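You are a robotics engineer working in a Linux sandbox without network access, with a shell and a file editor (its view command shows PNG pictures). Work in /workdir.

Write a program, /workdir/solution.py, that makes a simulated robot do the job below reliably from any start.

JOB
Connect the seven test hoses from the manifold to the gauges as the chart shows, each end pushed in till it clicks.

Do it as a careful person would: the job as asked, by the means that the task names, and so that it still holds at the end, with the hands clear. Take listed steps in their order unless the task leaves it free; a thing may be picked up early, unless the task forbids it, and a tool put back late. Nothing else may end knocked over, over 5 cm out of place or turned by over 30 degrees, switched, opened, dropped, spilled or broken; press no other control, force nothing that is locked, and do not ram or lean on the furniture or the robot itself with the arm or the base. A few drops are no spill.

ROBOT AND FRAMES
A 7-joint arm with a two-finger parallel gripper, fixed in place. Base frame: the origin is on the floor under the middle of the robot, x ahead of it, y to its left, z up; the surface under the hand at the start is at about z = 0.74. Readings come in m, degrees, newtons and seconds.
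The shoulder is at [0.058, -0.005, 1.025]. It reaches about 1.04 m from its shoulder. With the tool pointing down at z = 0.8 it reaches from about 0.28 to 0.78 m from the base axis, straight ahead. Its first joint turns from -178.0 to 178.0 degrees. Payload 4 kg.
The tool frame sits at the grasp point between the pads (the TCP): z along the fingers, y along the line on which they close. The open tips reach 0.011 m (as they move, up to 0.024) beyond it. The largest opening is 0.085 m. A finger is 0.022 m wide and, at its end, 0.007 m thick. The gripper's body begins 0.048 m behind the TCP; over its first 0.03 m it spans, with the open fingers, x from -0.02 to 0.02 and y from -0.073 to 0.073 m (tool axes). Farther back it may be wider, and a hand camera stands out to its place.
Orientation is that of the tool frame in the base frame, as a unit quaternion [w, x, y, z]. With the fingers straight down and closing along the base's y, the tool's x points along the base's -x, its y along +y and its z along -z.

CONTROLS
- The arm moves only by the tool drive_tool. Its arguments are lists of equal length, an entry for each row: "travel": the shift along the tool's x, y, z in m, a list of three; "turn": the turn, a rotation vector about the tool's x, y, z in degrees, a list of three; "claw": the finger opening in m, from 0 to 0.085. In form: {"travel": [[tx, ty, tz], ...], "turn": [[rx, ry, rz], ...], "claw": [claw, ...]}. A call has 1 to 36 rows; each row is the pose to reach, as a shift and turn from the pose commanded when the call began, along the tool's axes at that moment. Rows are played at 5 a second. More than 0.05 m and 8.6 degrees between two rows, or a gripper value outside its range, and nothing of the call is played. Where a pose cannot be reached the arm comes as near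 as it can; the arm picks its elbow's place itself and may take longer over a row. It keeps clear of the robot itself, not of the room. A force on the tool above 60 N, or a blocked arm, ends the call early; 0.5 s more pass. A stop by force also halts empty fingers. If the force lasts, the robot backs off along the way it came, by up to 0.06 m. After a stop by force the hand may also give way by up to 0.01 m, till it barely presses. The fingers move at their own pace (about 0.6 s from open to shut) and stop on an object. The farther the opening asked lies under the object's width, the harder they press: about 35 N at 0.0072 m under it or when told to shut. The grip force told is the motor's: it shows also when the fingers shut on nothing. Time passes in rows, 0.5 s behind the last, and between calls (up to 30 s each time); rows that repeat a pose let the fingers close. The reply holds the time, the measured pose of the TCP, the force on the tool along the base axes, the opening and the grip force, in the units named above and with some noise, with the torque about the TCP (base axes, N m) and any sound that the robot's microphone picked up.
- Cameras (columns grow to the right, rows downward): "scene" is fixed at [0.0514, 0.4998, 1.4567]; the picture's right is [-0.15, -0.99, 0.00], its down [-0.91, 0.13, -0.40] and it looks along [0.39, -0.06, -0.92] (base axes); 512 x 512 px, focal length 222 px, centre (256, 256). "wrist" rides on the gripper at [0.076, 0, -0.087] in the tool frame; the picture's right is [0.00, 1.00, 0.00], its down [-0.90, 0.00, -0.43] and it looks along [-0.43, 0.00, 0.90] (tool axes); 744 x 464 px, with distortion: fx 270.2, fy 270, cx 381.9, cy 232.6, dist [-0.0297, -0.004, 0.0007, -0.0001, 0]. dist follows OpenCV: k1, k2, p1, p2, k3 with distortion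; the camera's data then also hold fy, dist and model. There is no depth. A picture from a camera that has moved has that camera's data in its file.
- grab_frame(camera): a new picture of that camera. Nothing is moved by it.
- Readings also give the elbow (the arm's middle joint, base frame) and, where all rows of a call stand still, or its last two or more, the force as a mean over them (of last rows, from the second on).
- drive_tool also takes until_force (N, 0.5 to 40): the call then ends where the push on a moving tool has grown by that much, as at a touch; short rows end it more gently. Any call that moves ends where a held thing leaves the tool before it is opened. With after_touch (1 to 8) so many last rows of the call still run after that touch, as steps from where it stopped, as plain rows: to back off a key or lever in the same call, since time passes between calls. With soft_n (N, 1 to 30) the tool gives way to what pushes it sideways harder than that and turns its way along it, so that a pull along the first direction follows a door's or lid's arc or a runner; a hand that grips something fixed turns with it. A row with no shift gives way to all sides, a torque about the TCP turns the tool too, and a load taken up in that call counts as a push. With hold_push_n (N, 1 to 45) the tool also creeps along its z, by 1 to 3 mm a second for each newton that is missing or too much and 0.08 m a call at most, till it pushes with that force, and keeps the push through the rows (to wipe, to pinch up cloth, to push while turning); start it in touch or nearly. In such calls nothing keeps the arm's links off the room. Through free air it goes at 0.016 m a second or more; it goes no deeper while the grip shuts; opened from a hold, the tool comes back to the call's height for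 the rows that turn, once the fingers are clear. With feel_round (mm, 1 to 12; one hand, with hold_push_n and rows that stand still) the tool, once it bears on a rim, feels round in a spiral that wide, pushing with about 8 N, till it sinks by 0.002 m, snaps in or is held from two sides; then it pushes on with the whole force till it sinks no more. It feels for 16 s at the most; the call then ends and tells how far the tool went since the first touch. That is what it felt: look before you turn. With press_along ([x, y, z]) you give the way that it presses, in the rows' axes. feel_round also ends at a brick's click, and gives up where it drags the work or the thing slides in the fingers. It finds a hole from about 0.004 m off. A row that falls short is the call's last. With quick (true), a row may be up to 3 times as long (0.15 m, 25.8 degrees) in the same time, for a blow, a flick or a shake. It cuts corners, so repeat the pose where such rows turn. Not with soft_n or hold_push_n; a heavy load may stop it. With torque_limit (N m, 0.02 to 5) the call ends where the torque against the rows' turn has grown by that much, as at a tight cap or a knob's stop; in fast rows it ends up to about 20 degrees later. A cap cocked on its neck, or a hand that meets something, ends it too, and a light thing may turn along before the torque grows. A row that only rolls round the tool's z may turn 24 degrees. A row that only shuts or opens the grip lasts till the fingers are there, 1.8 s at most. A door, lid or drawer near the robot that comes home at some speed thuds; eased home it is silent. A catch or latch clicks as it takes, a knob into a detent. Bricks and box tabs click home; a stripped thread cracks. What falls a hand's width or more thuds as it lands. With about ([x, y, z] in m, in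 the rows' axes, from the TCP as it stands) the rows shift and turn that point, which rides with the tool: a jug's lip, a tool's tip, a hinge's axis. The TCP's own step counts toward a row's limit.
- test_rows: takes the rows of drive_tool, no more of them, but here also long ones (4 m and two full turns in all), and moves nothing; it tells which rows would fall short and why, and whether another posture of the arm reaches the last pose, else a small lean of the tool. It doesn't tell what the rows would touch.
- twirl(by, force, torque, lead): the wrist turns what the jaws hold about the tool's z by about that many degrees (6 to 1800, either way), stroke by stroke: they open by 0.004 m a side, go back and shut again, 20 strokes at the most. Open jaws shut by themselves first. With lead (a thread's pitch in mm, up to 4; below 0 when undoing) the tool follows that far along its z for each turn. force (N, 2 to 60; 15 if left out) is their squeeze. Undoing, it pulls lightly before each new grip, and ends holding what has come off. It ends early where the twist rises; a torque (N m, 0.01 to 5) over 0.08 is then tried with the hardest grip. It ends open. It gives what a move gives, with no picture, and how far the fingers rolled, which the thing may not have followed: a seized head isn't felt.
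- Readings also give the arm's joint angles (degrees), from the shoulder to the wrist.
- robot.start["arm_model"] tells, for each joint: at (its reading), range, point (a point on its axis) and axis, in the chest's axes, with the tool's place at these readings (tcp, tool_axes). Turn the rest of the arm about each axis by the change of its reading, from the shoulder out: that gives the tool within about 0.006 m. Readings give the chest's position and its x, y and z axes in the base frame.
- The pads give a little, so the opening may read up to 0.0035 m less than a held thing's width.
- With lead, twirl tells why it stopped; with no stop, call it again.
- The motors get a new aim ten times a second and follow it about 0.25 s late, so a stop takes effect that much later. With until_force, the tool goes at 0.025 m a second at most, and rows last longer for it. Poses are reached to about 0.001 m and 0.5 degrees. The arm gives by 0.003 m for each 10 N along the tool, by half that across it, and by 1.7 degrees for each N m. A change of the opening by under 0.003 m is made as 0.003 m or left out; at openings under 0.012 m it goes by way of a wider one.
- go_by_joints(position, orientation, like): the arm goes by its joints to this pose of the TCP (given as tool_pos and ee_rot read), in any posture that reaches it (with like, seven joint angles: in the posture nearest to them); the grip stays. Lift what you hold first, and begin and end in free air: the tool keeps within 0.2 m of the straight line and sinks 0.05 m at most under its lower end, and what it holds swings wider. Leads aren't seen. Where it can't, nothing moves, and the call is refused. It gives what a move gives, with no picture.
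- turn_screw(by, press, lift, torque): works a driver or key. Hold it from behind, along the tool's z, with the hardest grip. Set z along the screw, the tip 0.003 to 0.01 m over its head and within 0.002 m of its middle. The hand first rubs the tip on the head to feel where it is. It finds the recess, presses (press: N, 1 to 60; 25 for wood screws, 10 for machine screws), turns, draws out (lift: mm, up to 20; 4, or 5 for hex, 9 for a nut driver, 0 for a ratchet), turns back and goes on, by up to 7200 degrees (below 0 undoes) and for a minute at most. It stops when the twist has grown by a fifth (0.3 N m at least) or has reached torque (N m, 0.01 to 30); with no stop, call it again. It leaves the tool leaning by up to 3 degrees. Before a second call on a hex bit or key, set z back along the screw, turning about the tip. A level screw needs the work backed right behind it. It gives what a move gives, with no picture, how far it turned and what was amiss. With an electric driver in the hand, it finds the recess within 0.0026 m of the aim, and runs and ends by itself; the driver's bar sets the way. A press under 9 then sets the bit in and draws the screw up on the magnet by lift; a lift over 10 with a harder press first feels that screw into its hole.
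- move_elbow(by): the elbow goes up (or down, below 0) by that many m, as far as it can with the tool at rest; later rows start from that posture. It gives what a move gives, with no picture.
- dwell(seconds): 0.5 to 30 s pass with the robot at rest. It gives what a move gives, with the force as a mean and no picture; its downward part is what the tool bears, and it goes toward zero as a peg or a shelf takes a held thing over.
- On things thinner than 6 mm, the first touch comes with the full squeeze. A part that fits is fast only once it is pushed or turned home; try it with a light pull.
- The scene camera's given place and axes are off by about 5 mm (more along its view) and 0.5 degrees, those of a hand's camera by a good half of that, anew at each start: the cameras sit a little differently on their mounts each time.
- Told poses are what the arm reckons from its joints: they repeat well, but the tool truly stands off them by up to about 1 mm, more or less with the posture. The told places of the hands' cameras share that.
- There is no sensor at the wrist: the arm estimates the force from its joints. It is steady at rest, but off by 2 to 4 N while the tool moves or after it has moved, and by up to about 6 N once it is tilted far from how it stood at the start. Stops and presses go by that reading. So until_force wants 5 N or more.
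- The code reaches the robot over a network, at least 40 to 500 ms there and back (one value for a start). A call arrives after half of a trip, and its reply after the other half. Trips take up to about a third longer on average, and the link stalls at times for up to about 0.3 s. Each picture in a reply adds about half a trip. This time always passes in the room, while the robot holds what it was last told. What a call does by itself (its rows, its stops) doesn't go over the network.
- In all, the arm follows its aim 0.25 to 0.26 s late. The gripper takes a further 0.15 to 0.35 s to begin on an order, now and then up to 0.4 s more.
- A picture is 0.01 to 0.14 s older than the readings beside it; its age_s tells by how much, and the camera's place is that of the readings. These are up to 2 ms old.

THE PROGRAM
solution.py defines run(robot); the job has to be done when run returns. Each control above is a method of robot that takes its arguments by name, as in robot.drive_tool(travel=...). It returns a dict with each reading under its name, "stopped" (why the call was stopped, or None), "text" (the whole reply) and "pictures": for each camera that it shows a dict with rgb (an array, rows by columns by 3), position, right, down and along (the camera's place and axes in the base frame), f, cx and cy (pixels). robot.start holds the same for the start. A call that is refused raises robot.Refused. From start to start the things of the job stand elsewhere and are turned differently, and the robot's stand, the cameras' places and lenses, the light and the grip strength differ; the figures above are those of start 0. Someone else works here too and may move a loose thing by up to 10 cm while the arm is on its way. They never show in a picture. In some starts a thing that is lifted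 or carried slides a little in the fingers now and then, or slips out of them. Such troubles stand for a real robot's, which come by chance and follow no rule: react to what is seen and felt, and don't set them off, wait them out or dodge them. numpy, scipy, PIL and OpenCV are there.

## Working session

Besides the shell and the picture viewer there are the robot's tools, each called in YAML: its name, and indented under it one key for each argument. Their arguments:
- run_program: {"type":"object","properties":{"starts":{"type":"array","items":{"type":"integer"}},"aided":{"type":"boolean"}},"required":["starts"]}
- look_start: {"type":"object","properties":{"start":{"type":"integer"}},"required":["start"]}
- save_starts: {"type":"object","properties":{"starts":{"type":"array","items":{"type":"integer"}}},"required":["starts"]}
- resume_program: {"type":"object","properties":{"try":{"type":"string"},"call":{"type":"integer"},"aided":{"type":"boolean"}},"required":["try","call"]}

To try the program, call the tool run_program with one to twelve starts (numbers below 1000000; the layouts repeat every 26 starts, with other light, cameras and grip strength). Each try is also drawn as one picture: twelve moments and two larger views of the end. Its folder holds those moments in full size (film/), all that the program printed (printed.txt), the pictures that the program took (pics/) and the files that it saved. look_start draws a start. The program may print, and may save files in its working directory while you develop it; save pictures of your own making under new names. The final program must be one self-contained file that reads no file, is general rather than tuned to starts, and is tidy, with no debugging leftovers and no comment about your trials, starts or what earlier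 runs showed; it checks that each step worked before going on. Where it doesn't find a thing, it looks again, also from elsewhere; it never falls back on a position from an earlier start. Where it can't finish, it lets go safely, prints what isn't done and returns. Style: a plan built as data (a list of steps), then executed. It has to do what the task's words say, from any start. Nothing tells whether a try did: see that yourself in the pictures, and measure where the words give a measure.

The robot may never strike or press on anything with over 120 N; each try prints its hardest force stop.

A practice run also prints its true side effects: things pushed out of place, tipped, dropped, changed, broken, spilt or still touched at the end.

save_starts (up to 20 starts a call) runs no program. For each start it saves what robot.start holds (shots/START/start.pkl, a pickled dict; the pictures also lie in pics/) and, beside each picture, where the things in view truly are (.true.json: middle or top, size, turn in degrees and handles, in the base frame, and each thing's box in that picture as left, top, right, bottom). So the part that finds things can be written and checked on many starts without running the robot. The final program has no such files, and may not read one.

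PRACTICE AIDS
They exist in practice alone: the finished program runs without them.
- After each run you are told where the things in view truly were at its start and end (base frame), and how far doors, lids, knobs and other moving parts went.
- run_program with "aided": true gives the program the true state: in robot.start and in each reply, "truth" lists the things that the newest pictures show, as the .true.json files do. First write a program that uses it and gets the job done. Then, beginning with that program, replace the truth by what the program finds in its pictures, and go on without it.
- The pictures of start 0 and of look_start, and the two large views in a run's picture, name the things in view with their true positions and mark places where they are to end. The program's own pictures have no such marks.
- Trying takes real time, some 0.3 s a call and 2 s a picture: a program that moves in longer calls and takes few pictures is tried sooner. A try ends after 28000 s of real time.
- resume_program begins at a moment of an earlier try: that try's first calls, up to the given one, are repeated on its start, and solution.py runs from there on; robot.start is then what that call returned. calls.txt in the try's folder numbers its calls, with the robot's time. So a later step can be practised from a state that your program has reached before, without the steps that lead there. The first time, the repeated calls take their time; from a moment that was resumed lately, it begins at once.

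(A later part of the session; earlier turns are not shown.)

```bash
cd /workdir && cat src/i_hands.py
```

```text
# ---------------------------------------------------------------- handling hoses

# A handle is a plug, or a stretch of hose at some length along it.
Choice = namedtuple("Choice", "cost handle grasp along")
# A stop is a place (bench frame) for the held handle, or for the tip that hangs from it. A firm one is met exactly.
Stop = namedtuple("Stop", "place hanging firm", defaults=(False, False))
LANE = -0.08
LEASH = 0.215
SNAG = 12
# The grasps that are weighed up, as choices for each field with the best one first.
PLUG_GRASPS = Grasp(np.radians([56, 66, 45, 35, 20, 10, 0, -10]),
                    np.radians([0, -8, 8, -16, 16, -30, 30, -45, 45, -60, 60, -90, 90, -120, 120, -150, 150, 180]),
                    (0, -0.0012), (0.028, 0.023), [1])
HOSE_GRASPS = Grasp(np.radians([0, 20, -20, 40, -40, 55, -55]), np.radians([0, -30, 30]),
                    (0.014, 0.006, -0.001, -0.0037), (0.045, 0.028, 0.018), [1, -1])


def hose_needed(ferrule, plug):
    """The length of hose that joins an upright ferrule to a held plug without a sharp bend."""
    span = plug.centre - 0.055 * plug.way - (ferrule + 0.03 * UP)
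    bends = np.arccos(np.clip([unit(span)[..., 2], dot(unit(span), plug.way)], -1, 1))
    return np.linalg.norm(span, axis=-1) + 0.06 + 0.006 * (bends ** 2).sum(0)


class Handler:
    """Picks hoses up, carries them and lays them down."""

    def __init__(self, mover):
        self.arm, self.mover, self.random = mover.arm, mover, mover.random
        self.colour = self.held = self.along = None
        self.curl, self.far_end = 0.0, None

    @property
    def room(self):
        return self.mover.room

    @property
    def bench(self):
        return self.room.bench

    @property
    def anchor(self):
        """The port in which the other end of the held hose is seated, or None."""
        return next(iter(self.room.anchors(self.colour)), None)

    def grasp_costs(self, poses, claw, hoses):
        """What speaks against coming down to tool poses and shutting the fingers there."""
        cost = np.full(len(poses.p), np.inf)
        fits = (self.room.gaps(poses, claw, [])[0] > 0.0005) & (self.mover.reach(poses) < 0.73) & (poses.R[:, 2, 2] < -0.3)
        if fits.any():
            poses = pick_out(poses, fits)
            stages = [(0, claw), (0, claw - 0.01), (0.012, claw), (0.03, claw), (0.06, claw)]
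            solid, fingers, body = np.min([self.room.gaps(shifted(poses, rise * UP), opening, hoses)
                                           for rise, opening in stages], 0)
            strain = np.maximum(*(self.mover.postures(shifted(poses, rise * UP))[1] for rise in (0, 0.06)))
            cost[fits] = (np.where(solid > 0.0005, strain, np.inf) + 500 * over(0.004, fingers) + 100 * over(0.005, body)
                          + 3 * abs(poses.R[:, 2, 1]))
        return cost

    def taking_costs(self, plugs):
        """What would speak against taking plugs that come to rest about as given."""
        hoses = self.room.others(self.colour)
        costs = [np.min([extra + self.grasp_costs(grasp_pose(plugs._replace(way=plugs.way @ turn(UP, veer)),
                                                             SQUARE._replace(tilt=np.radians(tilt))), SQUARE.claw, hoses)
                         for tilt, extra in ((56, 0), (45, 0.2), (35, 1.2))], 0) for veer in (-30, 0, 30)]
        return np.minimum(costs, 4).mean(0)

    def best_grasp(self, colour, handle, along):
        options = PLUG_GRASPS if along is None else HOSE_GRASPS
        hoses, own, choices = self.room.others(colour), without(self.room.hoses[colour], handle), []
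        for claw in options.claw:
            grasps = Grasp(*combinations(*options._replace(claw=claw)))
            poses = grasp_pose(handle, grasps)
            _, fingers, body = np.min([self.room.gaps(shifted(poses, rise * UP), claw, [own]) for rise in (0, 0.015)], 0)
            steep = np.interp(np.degrees(grasps.tilt), [20, 35, 45], [1.6, 0.5, 0]) * (along is None)
            cost = (self.grasp_costs(poses, claw, hoses) + 500 * over(0.004, fingers) + np.minimum(40 * over(0.005, body), 1)
                    + 0.8 * abs(grasps.tilt - options.tilt[0]) + steep + 0.5 * np.log(options.claw[0] / claw)
                    + (250 if along is None else 50) * (options.depth[0] - grasps.depth))
            k = cost.argmin()
            choices.append(Choice(cost[k], handle, Grasp(*(values[k] for values in grasps)), along))
        return self.cheapest(choices, 0)

    def cheapest(self, choices, chance):
        """The best of the choices; by chance another one gets its turn."""
        return min(choices, key=lambda choice: choice.cost + chance * self.random.random(),
                   default=Choice(np.inf, None, None, None))

    def plug_grasp(self, colour, chance):
        """The best grasp on a free plug of a hose."""
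        return self.cheapest([self.best_grasp(colour, settled(plug), None) for plug in self.room.hoses[colour].plugs], chance)

    def hose_grasp(self, colour, chance):
        """The best grasp on a well seen stretch of the hose itself; at a slant to it where there is no other."""
        hose, choices = self.room.hoses[colour], []
        points, ways = hose.points.copy(), np.gradient(hose.points, axis=0)
        lying = points[:, 2] < TABLE + 0.012
        points[lying, 2], ways[lying, 2] = TABLE + 0.003, 0
        first, wanted = (23, 0.19) if self.room.anchors(colour) else (6, 0.26)
        ways[:0 if self.room.anchors(colour) else len(ways) // 2] *= -1
        for slant in (0, 30, -30, 55, -55):
            for k in range(first, len(points) - 6, 3):
                if hose.seen[k - 2:k + 3].min() > 0.3 and hose.seen[:k].mean() > 0.3:
                    handle = Plug(points[k], turn(UP, slant) @ unit(ways[k]), 0)
                    choice = self.best_grasp(colour, handle, HOSE_LENGTH * k / (len(points) - 1))
                    doubt = 2 * over(0.7, hose.seen[k - 4:k + 5].mean()) + abs(slant) / 30
                    choices.append(choice._replace(cost=choice.cost + 8 * abs(choice.along - wanted) + doubt))
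            if slant <= 0 and self.cheapest(choices, 0).cost < 7:
                break
        return self.cheapest(choices, chance)

    def pick(self, colour, choice, pictures):
        """Shut the fingers on a hose as chosen, after a last look at it."""
        arm, (_, handle, grasp, along) = self.arm, choice
        self.mover.travel(shifted(grasp_pose(handle, grasp), 0.06 * UP))
        picture = arm.look()
        arm.aim = picture.tool
        if along is None:
            handle = fit_plug(pictures + [picture], colour, handle, 0.5, 300)
            in_view = picture.shows(picture.project(handle.centre + np.outer([-0.03, 0, 0.02], handle.way))).all()
            if in_view and fit_plug([picture], colour, handle, 0.15).score < 0.55 * handle.score:
                raise Setback(f"the {colour} plug is no longer where it was")
            handle = settled(handle)
        pose = grasp_pose(handle, grasp)
        pose = shifted(pose, over(0.0005, self.room.gaps(stacked([pose]), grasp.claw, [])[0][0]) * UP)
        arm.move(shifted(pose, 0.025 * UP), claw=grasp.claw)
        if arm.feel(-(0.025 if along is None else 0.027) * UP, 8, 0.004) and arm.pose.p[2] > pose.p[2] + 0.002:
            raise Setback("the fingers came down on something")
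        held = in_tool(handle, arm.pose)
        arm.move(claw=0.003 if along is not None and self.room.anchors(colour) else 0, rest=1)
        least, most = (0.0125, 0.0195) if along is None else (0.0015, 0.006)
        if not least < arm.opening < most or arm.reply["grip_force"] < 1.5:
            self.room.misses.append(handle.centre)
            raise Setback(f"the fingers did not get hold of the {colour} hose")
        self.colour, self.held, self.along = colour, held, along
        points = self.room.hoses[colour].points
        self.curl = np.clip((points.mean(0) - handle.centre) @ pose.R[:, 1] / 0.018, -1, 1)
        nearest = np.linalg.norm(points - handle.centre + 0.025 * handle.way, axis=1).argmin()
        self.far_end = points[0 if nearest > len(points) / 2 else -1]

    def spot_costs(self, spots):
        """What speaks against a free plug coming to rest at spots on the bench."""
        x, y, _ = np.moveaxis(self.bench.local(spots), -1, 0)
        cost = (np.minimum(250 * over(TABLE_EDGE + 0.025, y), 10) + ((abs(x) < 0.19) & (y > -0.045)) * (1.5 + 2 * (y > 0.15))
                + 40 * over(0.04, hose_gap(spots, self.room.others(self.colour)))
                + 30 * over(abs(np.linalg.norm(spots[..., :2], axis=-1) - 0.52), 0.2))
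        for port in self.room.seated:
            cost += 60 * over(0.045, np.linalg.norm((spots - self.bench.ports[port])[..., :2], axis=-1))
        return cost

    def sprung(self, port, bends, ways, farther=0.0, veer=0.0):
        """Where a hose that bends one way out of a port draws its free plug, when that is left another way from it."""
        radius = 0.18 + 0.022 * dot(bends, ways)[..., None] + farther
        return at_height(self.bench.ports[port], 0.014) + radius * unit(ways + 0.15 * bends + veer * np.cross(UP, ways))

    def way_costs(self, port, bends, ways):
        """What speaks against leaving a free plug these ways from the port of its hose's other end."""
        root = at_height(self.bench.ports[port], 0.008)
        cost = np.mean([self.spot_costs(self.sprung(port, bends, ways, farther, veer))
                        for farther in (-0.035, 0, 0.035) for veer in (-0.3, -0.1, 0.1, 0.3)], 0)
        lines = root + np.linspace(0.02, 0.18, 20)[:, None] * ways[:, None]
        for hose in self.room.others(self.colour):
            cost += 0.7 * (hose_gap(lines, [guessed(at_height(hose.points, 0.008))]).min(1) < 0.006)
        x, y, _ = self.bench.local(root + LEASH * ways).T
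        barred = (abs(x) < 0.21) & (y > -0.065) | (y < TABLE_EDGE + 0.04) | (y > 0.17)
        return cost + 0.3 * (1 - dot(bends, ways)) + 50 * over(-0.095, y) + np.where(barred, np.inf, 0)

    def leashed_places(self):
        """Poses in which the held plug of a seated hose could be laid down, and what speaks against them."""
        radius, bearing, skew = combinations([0.2, 0.24], np.radians(np.arange(0, 360, 6)), np.radians([-25, 0, 25]))
        centres = at_height(self.bench.ports[self.anchor], 0.0075) + radius[:, None] * heading(bearing)
        cost = self.way_costs(self.anchor, self.room.bends[self.anchor], heading(bearing)) + self.spot_costs(centres)
        return Plug(centres, heading(bearing + skew), 1), cost + 2 * abs(skew)

    def side_places(self, aside):
        """Poses in which the held handle could be laid down beside the fixtures, and what speaks against them."""
        side, x, y, bearing = combinations([-1, 1], np.arange(0.21, 0.45, 0.03), np.arange(-0.09, 0.23, 0.03),
                                           np.radians(np.arange(0, 360, 15)))
        plugs = Plug(at_height(self.bench.world(np.c_[side * x, y, y]), 0.0075), heading(bearing), 1)
        ahead = 0.02 if self.along is None else 0.07
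        lines = plugs.centre[:, None] + np.linspace(ahead, -self.laid_length(), 12)[:, None] * plugs.way[:, None]
        x, y, _ = np.moveaxis(self.bench.local(lines), -1, 0)
        cost = (50 * over(0.04, hose_gap(lines, self.room.others(self.colour))).mean(1) + 40 * over(-0.02, y[:, 4:]).max(1)
                + 20 * over(np.linalg.norm(lines[:, -1, :2], axis=1), 0.68) + aside * 15 * over(0.06, y).mean(1))
        cost[((abs(x) < 0.2) & (y > -0.05) | (abs(x) > 0.46) | (y < -0.11) | (y > 0.24)).any(1)] = np.inf
        return plugs, cost

    def resting_place(self, aside, chance):
        """Where the held handle can be laid flat and taken well again."""
        arm, reach = self.arm, self.mover.reach
        plugs, cost = self.side_places(aside) if self.anchor is None else self.leashed_places()
        laying = holding(self.held, tip_of(plugs) + 0.012 * UP, plugs.way, UP)
        taken = plugs if self.along is None else Plug(plugs.centre - self.laid_length() * plugs.way, -plugs.way, 1)
        cost += 2 * np.linalg.norm(plugs.centre - arm.pose.p, axis=1) + chance * self.random.random(len(cost))
        cost[(reach(laying) > 0.71) | (abs(reach(grasp_pose(taken, SQUARE)) - 0.485) > 0.225)] = np.inf
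        best = np.argsort(cost)[:600]
        cost = cost[best] + self.grasp_costs(pick_out(laying, best), 0.024, self.room.others(self.colour))
        best, cost = best[np.argsort(cost)[:150]], np.sort(cost)[:150]
        cost += (0.5 if aside else 1.5) * self.taking_costs(Plug(taken.centre[best], taken.way[best], 1))
        if not np.isfinite(cost.min()):
            raise Setback("there is no place to lay a hose down")
        return Plug(plugs.centre[best[cost.argmin()]], plugs.way[best[cost.argmin()]], 1)

    def hanging_tip(self, axes):
        """Where the far tip of a lifted hose hangs, from the TCP. Its curl sets it off to one side."""
        centre, way = axes @ self.held.centre, axes @ self.held.way
        if self.along is not None:
            return centre - self.tail() * UP
        under = unit(axes[..., 2] - way * dot(axes[..., 2], way)[:, None])
        off = unit((0.22 * under - way + 0.12 * self.curl * axes[..., 1]) * [1, 1, 0])
        far = 0.049 + 0.035 * np.linalg.norm(way[:, :2], axis=1, keepdims=True)
        return centre + far * off - (0.345 + 0.058 * way[:, 2:]) * UP

    def tail(self):
        """How much of a loose hose hangs from the fingers when they lift it."""
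        return HOSE_LENGTH if self.along is None else 0.02 + max(HOSE_LENGTH - self.along, self.along)

    def laid_length(self):
        return 0.7 * self.tail()

    def stop_poses(self, stop, axes, count=70):
        """Poses for a stop with the hand turned about as given, their postures and what speaks against them."""
        room, random, place = self.room, self.random, self.bench.world(stop.place)
        size = np.linspace(0, 1, count)[:, None]
        axes = Rotation.from_rotvec(0.5 * size * random.normal(0, 1, (count, 3))).as_matrix() @ axes
        stray = size * random.normal(0, 0.05, (count, 1)) * self.mover.inward(place) * (not stop.firm)
        poses = Pose(place + stray - (self.hanging_tip(axes) if stop.hanging else axes @ self.held.centre), axes)
        taut = 0
        if self.anchor is not None:
            lead, root = (self.along or HOSE_LENGTH + 0.02) - 0.03, room.ferrule(self.anchor)
            span = poses.p + axes @ self.held.centre - root
            poses = shifted(poses, -over(np.linalg.norm(span, axis=1, keepdims=True), lead - 0.015) * unit(span))
            taut = 60 * over(hose_needed(root, in_base(self.held, poses)), lead - 0.035)
        q, strain = self.mover.postures(poses)
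        solid, *soft = room.gaps(poses, self.arm.opening, room.others(self.colour))
        return poses, q, (strain + taut + 30 * np.linalg.norm(stray, axis=1) + 60 * over(0.02, np.min(soft, 0))
                          + 6 * over(axes[:, 2, 2], -0.55) + np.where(solid < 0.008, np.inf, 0))

    def carry(self, stops, goal):
        """Go by way of the stops to a pose, turning the hand on the way as arm and hose allow."""
        arm, last = self.arm, (stacked([goal]), *self.mover.postures(stacked([goal])))
        shares = np.minimum(np.linspace(0, 1, len(stops) + 1)[1:, None] * len(stops) / max(len(stops) - 2, 1), 1)
        turns = arm.joints.forward(arm.posture + shares * (last[1][0] - arm.posture))[1]
        layers = [self.stop_poses(stop, axes) for stop, axes in zip(stops, turns)] + [last]
        totals, before, ways = np.zeros(1), arm.posture[None], [[]]
        for _, q, cost in layers:
            steps = totals + np.square(q[:, None] - before) @ [1, 1, 1, 1, 1, 2, 0.5]
            totals, before = steps.min(1) + cost, q
            ways = [ways[parent] + [k] for k, parent in enumerate(steps.argmin(1))]
        if not np.isfinite(totals.min()):
            raise Setback("there is no way to carry a hose")
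        snags = []
        for (poses, q, _), k in zip(layers, ways[totals.argmin()]):
            snags.append(arm.glide(pick_out(poses, k), q[k], None if self.anchor is None else SNAG))
            if arm.opening < 0.001:
                raise Setback("a hose slipped out of the fingers")
            if sum(snags) > 2 or snags[-1] and len(snags) == len(layers):
                raise Setback("a hose is caught on something")

    def place_of(self, pose):
        return self.bench.local(in_base(self.held, pose).centre)

    def landing_stops(self, landing):
        """Stops that lift the hose till it hangs, lead it around the fixtures and set its far tip on a spot."""
        def within(point, radius, front):
            x, y, z = self.bench.local(point)
            return np.array([np.clip(x, -0.38, 0.38), max(y - 1.15 * over(np.linalg.norm(point[:2]), radius), front), z])

        x, y, z = within(in_base(self.held, self.arm.pose).centre, 0.76, -0.06)
        stops = [Stop([x, y, max(z, 0.5 * self.tail())])]
        x, y, _ = lift_off = within(self.far_end, 0.68, LANE)
        corners = [[np.sign(x) * max(abs(x), 0.25) if y > -0.05 else x, y], landing[:2]]
        if corners[0][0] * landing[0] < 0.21 * abs(corners[0][0]):
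            corners[1:1] = [[np.clip(u, -0.24, 0.24), LANE] for u, v in corners if v > -0.05]
        path = [lift_off[:2]]
        for corner in corners:
            legs = int(np.ceil(np.linalg.norm(corner - path[-1]) / 0.22 - 0.1))
            path += list(np.linspace(path[-1], corner, legs + 1)[1:])
        stops += [Stop([x, y, -0.03], True)] + [Stop([*point, 0.035], True) for point in path[:-1]]
        return stops + [Stop([*landing[:2], height], True, True) for height in (0.025, -0.02)]

    def arching_stops(self, end):
        """Stops that lead the held end of a seated hose between a place and the space above the seated end."""
        root = self.bench.local(self.bench.ports[self.anchor])
        if abs(end[0]) < 0.205 and end[1] > -0.03:
            return [Stop([*end[:2], 0.2]), Stop([*(0.35 * root + 0.65 * end)[:2], 0.275]), Stop([root[0], -0.02, 0.295])]
        return [Stop([(0.2 * root + 0.8 * end)[0], end[1] if end[1] > 0 else min(end[1], LANE), 0.16]),
                Stop([(0.6 * root + 0.4 * end)[0], min(end[1], -0.06) if end[1] < 0 else 0, 0.26])]

    def carry_to(self, goal, landing):
        """Carry the held handle to a pose. The far end of a loose hose is left at the landing (bench frame)."""
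        here, there = self.place_of(self.arm.pose), self.place_of(goal)
        if self.anchor is not None:
            return self.carry(self.arching_stops(here) + self.arching_stops(there)[::-1], goal)
        stops, middle = self.landing_stops(landing), 0.6 * there + 0.4 * landing
        self.far_end = at_height(self.bench.world(landing), 0.008)
        self.carry(stops + [Stop([*middle[:2], 0.4 * self.tail() + 0.6 * there[2]])], goal)

    def lay_down(self, aside=False, chance=0):
        """Lay the held hose down so that it can be taken well, perhaps aside for later."""
        arm, room = self.arm, self.room
        arm.feel(0.035 * UP, 2 * SNAG, 0.005)
        plug = self.resting_place(aside, chance)
        self.carry_to(holding(self.held, tip_of(plug) + 0.03 * UP, plug.way, UP),
                      self.bench.local(plug.centre - self.laid_length() * plug.way))
        arm.feel(-0.03 * UP, 6, 0.005)
        room.hoses[self.colour] = (guessed(np.linspace(self.far_end, plug.centre, 40)) if self.anchor is None
                                   else trailing(room.ferrule(self.anchor), plug.centre))
        self.let_go(0.024)
        arm.move(shifted(arm.aim, 0.06 * UP))

    def combing_line(self):
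        """Where the hand can slide over the table away from the seated end of the held hose: a pose and a shift."""
        bench, room, root = self.bench, self.room, self.room.ferrule(self.anchor)
        near, bearing, skew = combinations([0.06, 0.08, 0.11, 0.14, 0.18], np.radians(np.arange(0, 360, 10)),
                                           np.radians(np.arange(-75, 76, 15)))
        starts = at_height(root, FINGERTIP + 0.0015) + near[:, None] * heading(bearing)
        shifts = at_height(root, FINGERTIP + 0.0015) + 0.255 * heading(bearing + skew) - starts
        axes = tilted(np.sign(self.held.way[0]) * unit(shifts), np.zeros(len(near)))
        ends = bench.local(starts + shifts)
        cost = (40 * over(np.hypot(near, 0.11) + 0.04, self.along) + 50 * over(LANE, ends[:, 1])
                + 40 * over(0.06, hose_gap(starts + shifts, room.others(self.colour))) + abs(skew)
                - 0.5 * heading(bearing + skew) @ room.bends[self.anchor])
        cost[(abs(ends[:, 0]) < 0.22) & (ends[:, 1] > -0.06) | (ends[:, 1] > 0.18)] = np.inf
        for share in np.linspace(0, 1, 5):
            cost[room.solid_gap(starts + share * shifts) < 0.025] = np.inf
        best = np.argsort(cost)[:60]
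        cost = cost[best] + np.max([self.grasp_costs(Pose(starts[best] + share * shifts[best], axes[best]), 0.012,
                                                     room.others(self.colour)) for share in (0, 0.3, 0.6, 1)], 0)
        if not np.isfinite(cost.min()):
            raise Setback("there is no room to draw a hose out")
        k = best[cost.argmin()]
        return Pose(starts[k], axes[k]), shifts[k]

    def comb(self):
        """Let a hose that is seated at one end run through the fingers, which draws its free plug out onto the table."""
        arm, root = self.arm, self.room.ferrule(self.anchor)
        start, shift = self.combing_line()
        here, there = self.place_of(arm.pose), self.place_of(start)
        self.carry([Stop([*place[:2], 0.2]) for place in (here, there)], shifted(start, 0.05 * UP))
        arm.feel(-0.053 * UP, 8, 0.005)
        arm.move(shifted(arm.aim, 0.0015 * UP), claw=0.009, rest=2)
        arm.feel(shift, 12, 0.01)
        self.room.hoses[self.colour] = trailing(root, at_height(arm.pose.p, 0.008))
        self.let_go()
        arm.move(shifted(arm.aim, 0.08 * UP))

    def give_up(self):
        """Open the fingers on a hose that cannot be laid down, and note where it is to be looked for."""
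        below = at_height(self.arm.pose.p, 0)
        self.room.hoses[self.colour] = (guessed(below + 0.07 * heading(np.linspace(0, 2 * np.pi, 40))) if self.anchor is None
                                        else trailing(self.room.ferrule(self.anchor), below))
        self.let_go()

    def let_go(self, claw=READY):
        self.colour = self.held = self.along = None
        self.arm.move(claw=claw, rest=1)
```

```bash
cd /workdir && cat src/j_plugger.py src/k_job.py
```

```text
# ---------------------------------------------------------------- plugging in

# How the hand is set off while it pushes, in mm along its lean and beside it.
WIGGLE = ((0, 0), (2.5, 0), (-2.5, 0), (0, 1.5), (0, -1.5), (4.5, 0), (-4.5, 0))


class Plugger(Handler):
    """Brings held plugs into ports and pushes them home."""

    def __init__(self, mover):
        super().__init__(mover)
        self.squints = [0.0]

    @property
    def leans(self):
        return heading(self.bench.yaw + np.radians(np.arange(80, 281, 10)))

    def crowding(self, poses):
        """How near the hand comes at tool poses to the room and to the limits of the arm."""
        solid, fingers, body = self.room.gaps(poses, 0.02, self.room.others(self.colour))
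        return (self.mover.postures(poses)[1] + 600 * over(0.004, solid) + 200 * over(0.005, fingers)
                + 70 * over(0.02, body))

    def drawn_back(self, pose, shift):
        """A pose moved by as much of a shift as reach and room allow."""
        poses = stacked([shifted(pose, share * shift) for share in np.linspace(0, 1, 7)])
        cost = self.crowding(poses) + 2000 * over(0.001, self.room.gaps(poses, 0.022, [])[0])
        return pick_out(poses, np.r_[0, np.cumsum(cost[1:] - np.clip(cost[0], 0, 3) - 2)].argmin())

    def lean_costs(self, port, leans, holds):
        """What speaks against the hand leaning these ways at a port, for a plug that it holds as given."""
        room, top, hoses = self.room, self.bench.ports[port], self.room.others(self.colour)
        at_port = [self.crowding(holding(held, top - depth * UP, -UP, leans))
                   for held, depth in ((holds, 0.007), (holds, -0.05), (pushing_grip(), 0.012))]
        before = self.crowding(holding(holds, top + 0.012 * UP + 0.05 * leans, -UP, leans))
        sight = top + 0.02 * UP + np.linspace(0.03, 0.12, 10)[:, None, None] * (leans + 0.3 * UP)
        hidden = over(0.008, np.minimum(room.solid_gap(sight), hose_gap(sight, hoses))).max(0)
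        return np.max(at_port, 0) + 0.3 * np.minimum(before, 4) + 200 * hidden

    def lean_toward(self, port, other, chance=0):
        """The best lean at one port of a hose whose other end is seated."""
        ports, leans = self.bench.ports, self.leans
        cost = self.lean_costs(port, leans, self.held) + 1.5 * over(leans @ unit(ports[other] - ports[port]), 0)
        if cost.min() > 15:
            raise Setback(f"the hand has no room at port {PORTS[port]}")
        return leans[(cost + chance * self.random.random(len(cost))).argmin()]

    def holds_well(self, slack):
        """Whether the hand holds a plug so that it has about as much room at the ports as with the best hold."""
        if self.along is not None or self.held.way[2] < np.cos(np.radians(57)):
            return False
        best = Plug(PAD, np.array([np.cos(SQUARE.tilt), 0, np.sin(SQUARE.tilt)]), 1)
        now, at_best = (min(self.lean_costs(port, self.leans, holds).min() for port in ENDS[self.colour] if port != self.anchor)
                        for holds in (self.held, best))
        return now < at_best + slack

    def first_port(self):
        """For a loose hose: the port for the held plug, the lean there, and where the far end is left (bench frame)."""
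        bench, options = self.bench, []
        lean, bearing = combinations(np.arange(len(self.leans)), np.radians(np.arange(0, 360, 5)))
        leans, ways = self.leans[lean], heading(bearing)
        bends = self.curl * np.cross(leans, UP)
        for port in ENDS[self.colour]:
            cost = self.lean_costs(port, self.leans, self.held)
            if cost.min() > 15:
                raise Setback(f"the hand has no room at port {PORTS[port]}")
            spots = bench.local(bench.ports[port] + LEASH * ways)
            cost = (cost[lean] - cost.min() + self.way_costs(port, bends, ways) + 2 * over(dot(leans, ways), -0.3)
                    + np.linalg.norm(spots - self.place_of(self.arm.pose), axis=1) + (port >= 7) * 0.2 * (4 - abs(port - 10)))
            best = np.argsort(cost)[:60]
            aside = np.cross(UP, ways[best])
            pointing = unit(unit(ways[best] + 0.8 * np.clip(2 * dot(leans[best], aside), -1, 1)[:, None] * aside) - 0.35 * UP)
            cost = cost[best] + 0.7 * self.taking_costs(Plug(self.sprung(port, bends[best], ways[best]), pointing, 1))
            options.append((cost.min(), port, leans[best[cost.argmin()]], spots[best[cost.argmin()]]))
        return min(options, key=lambda option: option[0])[1:]

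    def port_shift(self, picture, port, lean):
        """How far a port lies off its reckoned place, going by the empty ports that show beside the plug."""
        ports, side, shifts = self.bench.ports, np.cross(UP, lean), []
        for k in np.flatnonzero(np.linalg.norm(ports - ports[port], axis=1) < 0.05):
            uv = None if k in self.room.seated else spot_port(picture, ports[k], 0.004)
            if uv is not None:
                ray = picture.rays(uv)[0]
                shift = picture.position - ports[k] + ray * (ports[k] - picture.position)[2] / ray[2]
                shifts += [shift] * bool(abs(shift @ side) < 0.002)
        if not shifts:
            return np.median(self.squints) * side
        shift = np.mean(shifts, 0)
        self.squints.append(shift @ side)
        return (shift @ side) * side + 0.3 * (shift @ lean) * lean

    def line_up(self, port, lean, known, play):
        """See how the plug sits in the fingers over a port. Gives the place to aim its tip at."""
        arm, top = self.arm, self.bench.ports[port]
        arm.move(holding(known, top + 0.012 * UP, -UP, lean), step=0.015, rest=2)
        picture = arm.look()
        arm.aim = picture.tool
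        self.held = fit_held(picture, known, play)
        if arm.opening < 0.0125:
            raise Setback("the plug is no longer held well")
        return top + self.port_shift(picture, port, lean)

    def depth(self, port):
        return (self.bench.ports[port] - tip_of(in_base(self.held, self.arm.pose)))[2]

    def sweep(self, top, lean, way):
        """Push a hose that lies across a port aside with the plug's nose."""
        arm = self.arm
        arm.move(shifted(arm.aim, 0.006 * UP), holding(self.held, top + 0.014 * way + 0.011 * UP, -UP, lean), step=0.005)
        arm.feel(-0.0092 * UP, 5, 0.002)
        arm.feel(-0.021 * way, 8, 0.004)

    def enter(self, port, lean):
        """Feel for the hole with the plug's tip, always at the likeliest spot that is left."""
        arm, known, side, step = self.arm, self.held, np.cross(UP, lean), 0.00025
        spots = lattice(np.zeros(3), lean, side, 0.007, 0.004, step)
        for play in (0.3, 1.5):
            top = self.line_up(port, lean, known, play)
            belief = (1 + ((spots @ lean / 0.0016) ** 2 + (spots @ side / 0.0005) ** 2) / 3) ** -2.5
            arm.move(holding(self.held, top + 0.007 * UP, -UP, lean), step=0.005, degrees=4)
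            for attempt in range(10):
                spot = spots.reshape(-1, 3)[ndimage.gaussian_filter(belief, 0.0006 / step).argmax()]
                rise = over(self.depth(port), -0.002)
                arm.move(shifted(arm.aim, rise * UP), holding(self.held, top + spot + (rise - self.depth(port)) * UP, -UP, lean), rest=1)
                arm.feel((self.depth(port) - 0.006) * UP, 5, 0.0012)
                if 0.0008 < self.depth(port) < 0.003:
                    arm.feel(-0.006 * UP, 10, 0.001)
                if self.depth(port) > 0.0028:
                    found = arm.aim.R.T @ (top + spot - self.bench.ports[port])
                    self.held = self.held._replace(centre=self.held.centre - found)
                    return
                if self.depth(port) < -0.0028:
                    self.sweep(top, lean, unit((-1) ** attempt * lean + (-1) ** (attempt // 2) * 0.4 * side))
                else:
                    belief *= 1 - 0.9 * np.exp(-0.5 * (np.linalg.norm(spots - spot, axis=-1) / 0.0008) ** 4)
            arm.move(shifted(arm.aim, 0.006 * UP))
        raise Setback(f"the plug did not find port {PORTS[port]}")

    def push(self, port, lean, force, enough=np.inf, wiggles=len(WIGGLE)):
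        """Press the held plug down a port till it clicks or is deep enough. Tells whether it clicked.

        The hand is kept over the port against the arm's give. Where the plug binds, the hand is set off
        in turn to all sides, first against the side to which it strayed.
        """
        arm, clicks = self.arm, self.arm.clicks
        line = holding(self.held, self.bench.ports[port] - self.depth(port) * UP, -UP, lean)
        arm.move(line, degrees=2, rest=2)
        unloaded, sunk, drift, stage = arm.force[2], 0.0, np.zeros(3), 0
        offsets = np.zeros((len(WIGGLE), 3))
        for _ in range(10 + 3 * len(WIGGLE)):
            load, astray = arm.force[2] - unloaded, (line.p - arm.pose.p) * [1, 1, 0]
            if arm.clicks > clicks or self.depth(port) > enough + 0.002:
                break
            if self.depth(port) > (0.0135 if load < 5 else 0.019):
                self.room.seated.pop(port, None)
                raise Setback(f"the plug is not in port {PORTS[port]}")
            if load > force - 2 and np.linalg.norm(astray + offsets[stage]) < 0.001:
                if stage == 0:
                    offsets = 0.001 * np.array(WIGGLE) @ [np.copysign(1, drift @ lean) * lean, np.cross(UP, lean)]
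                stage += 1
                if stage == wiggles or self.depth(port) > enough:
                    break
            deeper = np.clip((force - load) / 2000, -0.002, 0.004)
            drift = (drift + 0.8 * (astray + offsets[stage])) * (1 + deeper / sunk * 0.5 if sunk > 0.005 else 1)
            sunk += deeper
            try:
                arm.move(shifted(line, drift - sunk * UP), step=0.003, rest=2)
            except Setback:
                if arm.clicks == clicks:
                    raise
        arm.move(shifted(line, (arm.pose.p - line.p) * UP), step=0.008)
        return arm.clicks > clicks

    def take_ferrule(self, port, lean, depth):
        """Shut the open fingers on the ferrule of a plug that stands in a port. Tells whether it is there."""
        self.held = pushing_grip()
        self.arm.move(holding(self.held, self.bench.ports[port] - depth * UP, -UP, lean), step=0.01)
        self.arm.move(claw=0, rest=1)
        return 0.006 < self.arm.opening < 0.016

    def seat(self, port, lean, force):
        """Push a plug in as far as it goes easily, then take it by the ferrule and push on its shoulder."""
        if self.push(port, lean, 11, 0.0055):
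            return
        depth = min(self.depth(port), 0.007)
        if depth < 0.0045:
            raise Setback(f"the plug sticks at the mouth of port {PORTS[port]}")
        for more in (0, 2):
            self.arm.move(claw=0.022, rest=1)
            if not self.take_ferrule(port, lean, depth):
                raise Setback(f"the plug did not stay in port {PORTS[port]}")
            if self.push(port, lean, force + more):
                return
        raise Setback(f"the plug did not click in port {PORTS[port]}")

    def way_out(self, pose, lean):
        """The poses by which the open hand gets clear of a plug: back from its hose, then up over the arches."""
        back = self.drawn_back(pose, 0.09 * lean + 0.03 * UP)
        return back, self.drawn_back(back, 0.09 * UP)

    def leave(self, lean):
        """Let go of a seated plug. Where a hose lies over the fingers, they are drawn farther back."""
        arm, (back, above) = self.arm, self.way_out(self.arm.aim, lean)
        self.let_go(0.022)
        arm.move(back)
        if arm.feel(above.p - back.p, SNAG, 0.01):
            arm.move(back, *self.way_out(back, lean))
        arm.move(claw=READY)

    def plug_in(self, force):
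        room, bench, anchor = self.room, self.bench, self.anchor
        if anchor is None:
            port, lean, landing = self.first_port()
        else:
            port = sum(ENDS[self.colour]) - anchor
            lean, landing = self.lean_toward(port, anchor), None
        before = self.drawn_back(holding(self.held, bench.ports[port] + 0.012 * UP, -UP, lean), 0.06 * lean)
        self.carry_to(shifted(before, 0.03 * UP), landing)
        self.arm.move(before)
        self.enter(port, lean)
        self.seat(port, lean, force)
        room.seated[port], room.bends[port], room.misses = self.colour, self.curl * np.cross(lean, UP), []
        room.hoses[self.colour] = (trailing(room.ferrule(port), at_height(bench.world(landing), 0.008)) if anchor is None
                                   else arch(room.ferrule(anchor), room.ferrule(port)))
        self.leave(lean)

    def press_again(self, port, force, wiggles, chance):
        """Come back to a seated plug that its hose may have drawn up a little, and press it home."""
        arm, self.colour, self.held = self.arm, self.room.seated[port], pushing_grip()
        try:
            lean = self.lean_toward(port, sum(ENDS[self.colour]) - port, chance)
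            pose = holding(self.held, self.bench.ports[port] - 0.008 * UP, -UP, lean)
            back, above = self.way_out(pose, lean)
            self.mover.travel(above)
            arm.move(back, claw=0.022)
            try:
                if arm.feel(pose.p - back.p, SNAG, 0.01):
                    raise Setback(f"the fingers met something before port {PORTS[port]}")
                if not self.take_ferrule(port, lean, 0.008) and arm.opening < 0.006:
                    del self.room.seated[port]
                    raise Setback(f"the fingers found no plug in port {PORTS[port]}")
                self.push(port, lean, force, wiggles=wiggles)
            finally:
                self.leave(lean)
        finally:
            self.colour = self.held = None


# ---------------------------------------------------------------- the job

Step = namedtuple("Step", "title action tries")
ROUNDS = 3
TIME_LIMIT = 6000


def gauge_orders():
    """All orders of the hoses in which the gauges that are connected always stand in one unbroken run."""
    colours = sorted(CHART, key=lambda colour: ENDS[colour][1])
    orders = []
    for sides in product((0, -1), repeat=len(colours) - 1):
        rest = list(colours)
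        orders.append(([rest.pop(side) for side in sides] + rest)[::-1])
    return orders


class Job:
    def __init__(self, robot):
        self.arm = Arm(robot)
        self.mover = Mover(self.arm)
        self.finder = Finder(self.mover)
        self.hand = Plugger(self.mover)
        self.setbacks = 0
        self.doubtful = None

    @property
    def room(self):
        return self.mover.room

    def take(self, colour, bias):
        """Take a hose by a plug, or by the hose itself where that is better by more than the bias."""
        hand, pictures = self.hand, self.finder.locate(colour)
        choice = hand.plug_grasp(colour, self.setbacks)
        if choice.cost > bias:
            other = hand.hose_grasp(colour, self.setbacks)
            choice = other if other.cost + bias < choice.cost else choice
        if not np.isfinite(choice.cost):
            raise Setback(f"the {colour} hose cannot be taken")
        hand.pick(colour, choice, pictures)

    def clear_way(self, colour):
        """Lay aside the hoses that hinder this one."""
        for other in self.room.hindering(colour) if not self.room.anchors(colour) else []:
            self.take(other, 1.5 - self.setbacks)
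            self.hand.lay_down(aside=True)

    def connect(self, colour, ends):
        """Push plugs of a hose home till so many of its ends are seated."""
        hand = self.hand
        for moves in range(4):
            if len(self.room.anchors(colour)) >= ends:
                return
            self.take(colour, 2.5 + 3 * moves if moves or self.setbacks % 3 < 2 else -3)
            if hand.holds_well(1.3 + moves):
                hand.plug_in(22 + min(self.setbacks, 3))
            elif hand.along is None or hand.anchor is None:
                hand.lay_down(chance=3 * (moves + self.setbacks))
            else:
                hand.comb()
        if len(self.room.anchors(colour)) < ends:
            raise Setback(f"no plug of the {colour} hose can be taken")

    def make_sure(self, colour):
        """Press on the end of a hose that was seated first, since the hose has pulled at it meanwhile."""
        if self.setbacks:
            self.connect(colour, 2)
        if colour not in self.unconnected():
            self.hand.press_again(self.room.anchors(colour)[0], 16, 1, 3 * self.setbacks)

    def check_plugs(self):
        """Press home those plugs that do not seem to be all the way in."""
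        if self.doubtful is None:
            self.doubtful = self.finder.doubtful_plugs() if self.room.seated else []
        for port in list(self.doubtful):
            if port in self.room.seated:
                self.hand.press_again(port, 22, len(WIGGLE), 3 * self.setbacks)
            self.doubtful.remove(port)

    def recover(self):
        """Get the hand free and into the open after a setback."""
        arm, hand = self.arm, self.hand
        for action in ("lay down", "open", "rise"):
            try:
                if action == "lay down" and hand.held and arm.opening > 0.006 and arm.claw == 0:
                    arm.aim = arm.pose
                    hand.lay_down()
                elif action == "open":
                    hand.give_up() if hand.held else hand.let_go()
                elif action == "rise":
                    arm.move(shifted(arm.aim, over(TABLE + 0.13, arm.aim.p[2]) * UP))
            except Setback:
                continue

    def retire(self):
        """Take the hand up and away from the hoses."""
        if not self.mover.view(self.room.bench.world([0, -0.05, 0.45]), self.room.bench.ports, self.room.bench.ey):
            raise Setback("there is no clear way up")

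    def unconnected(self):
        return [colour for colour in CHART if not self.room or len(self.room.anchors(colour)) < 2]

    def preparation(self):
        return [Step("find the bench", self.finder.find_bench, 4),
                Step("find the hoses", partial(self.finder.survey, CHART), 2)]

    def connections(self):
        """The steps for the hoses that are left, in the order that needs the fewest of them laid aside."""
        hindering = {colour: self.room.hindering(colour) for colour in CHART}
        order = min(gauge_orders(), key=lambda order: len(
            {other for k, colour in enumerate(order) for other in hindering[colour] if other in order[k:]}))
        steps = []
        for colour in order:
            if colour in self.unconnected():
                steps += [Step(f"clear the way for the {colour} hose", partial(self.clear_way, colour), 2),
                          Step(f"plug in one end of the {colour} hose", partial(self.connect, colour, 1), 6),
                          Step(f"plug in both ends of the {colour} hose", partial(self.connect, colour, 2), 8),
                          Step(f"make sure of the {colour} hose", partial(self.make_sure, colour), 3)]
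        self.doubtful = None
        return steps + [Step("check the plugs", self.check_plugs, 3), Step("draw the hand back", self.retire, 3)]

    def perform(self, step):
        """Try a step till it has worked. Tells whether it has."""
        for self.setbacks in range(step.tries):
            try:
                if self.arm.pops:
                    self.finder.find_pulled_plugs()
                step.action()
                return True
            except Setback as setback:
                print(f"{step.title}: {setback}")
                self.recover()
        return False


def run(robot):
    job = Job(robot)
    if all(job.perform(step) for step in job.preparation()):
        for _ in range(ROUNDS):
            plan = job.connections()
            for step in plan:
                if job.arm.reply["time"] < TIME_LIMIT or step is plan[-1]:
                    job.perform(step)
            if not job.unconnected():
                break
    for colour in job.unconnected():
        print(f"Not done: the {colour} hose does not join port {CHART[colour][0]} to gauge {CHART[colour][1]}.")
```

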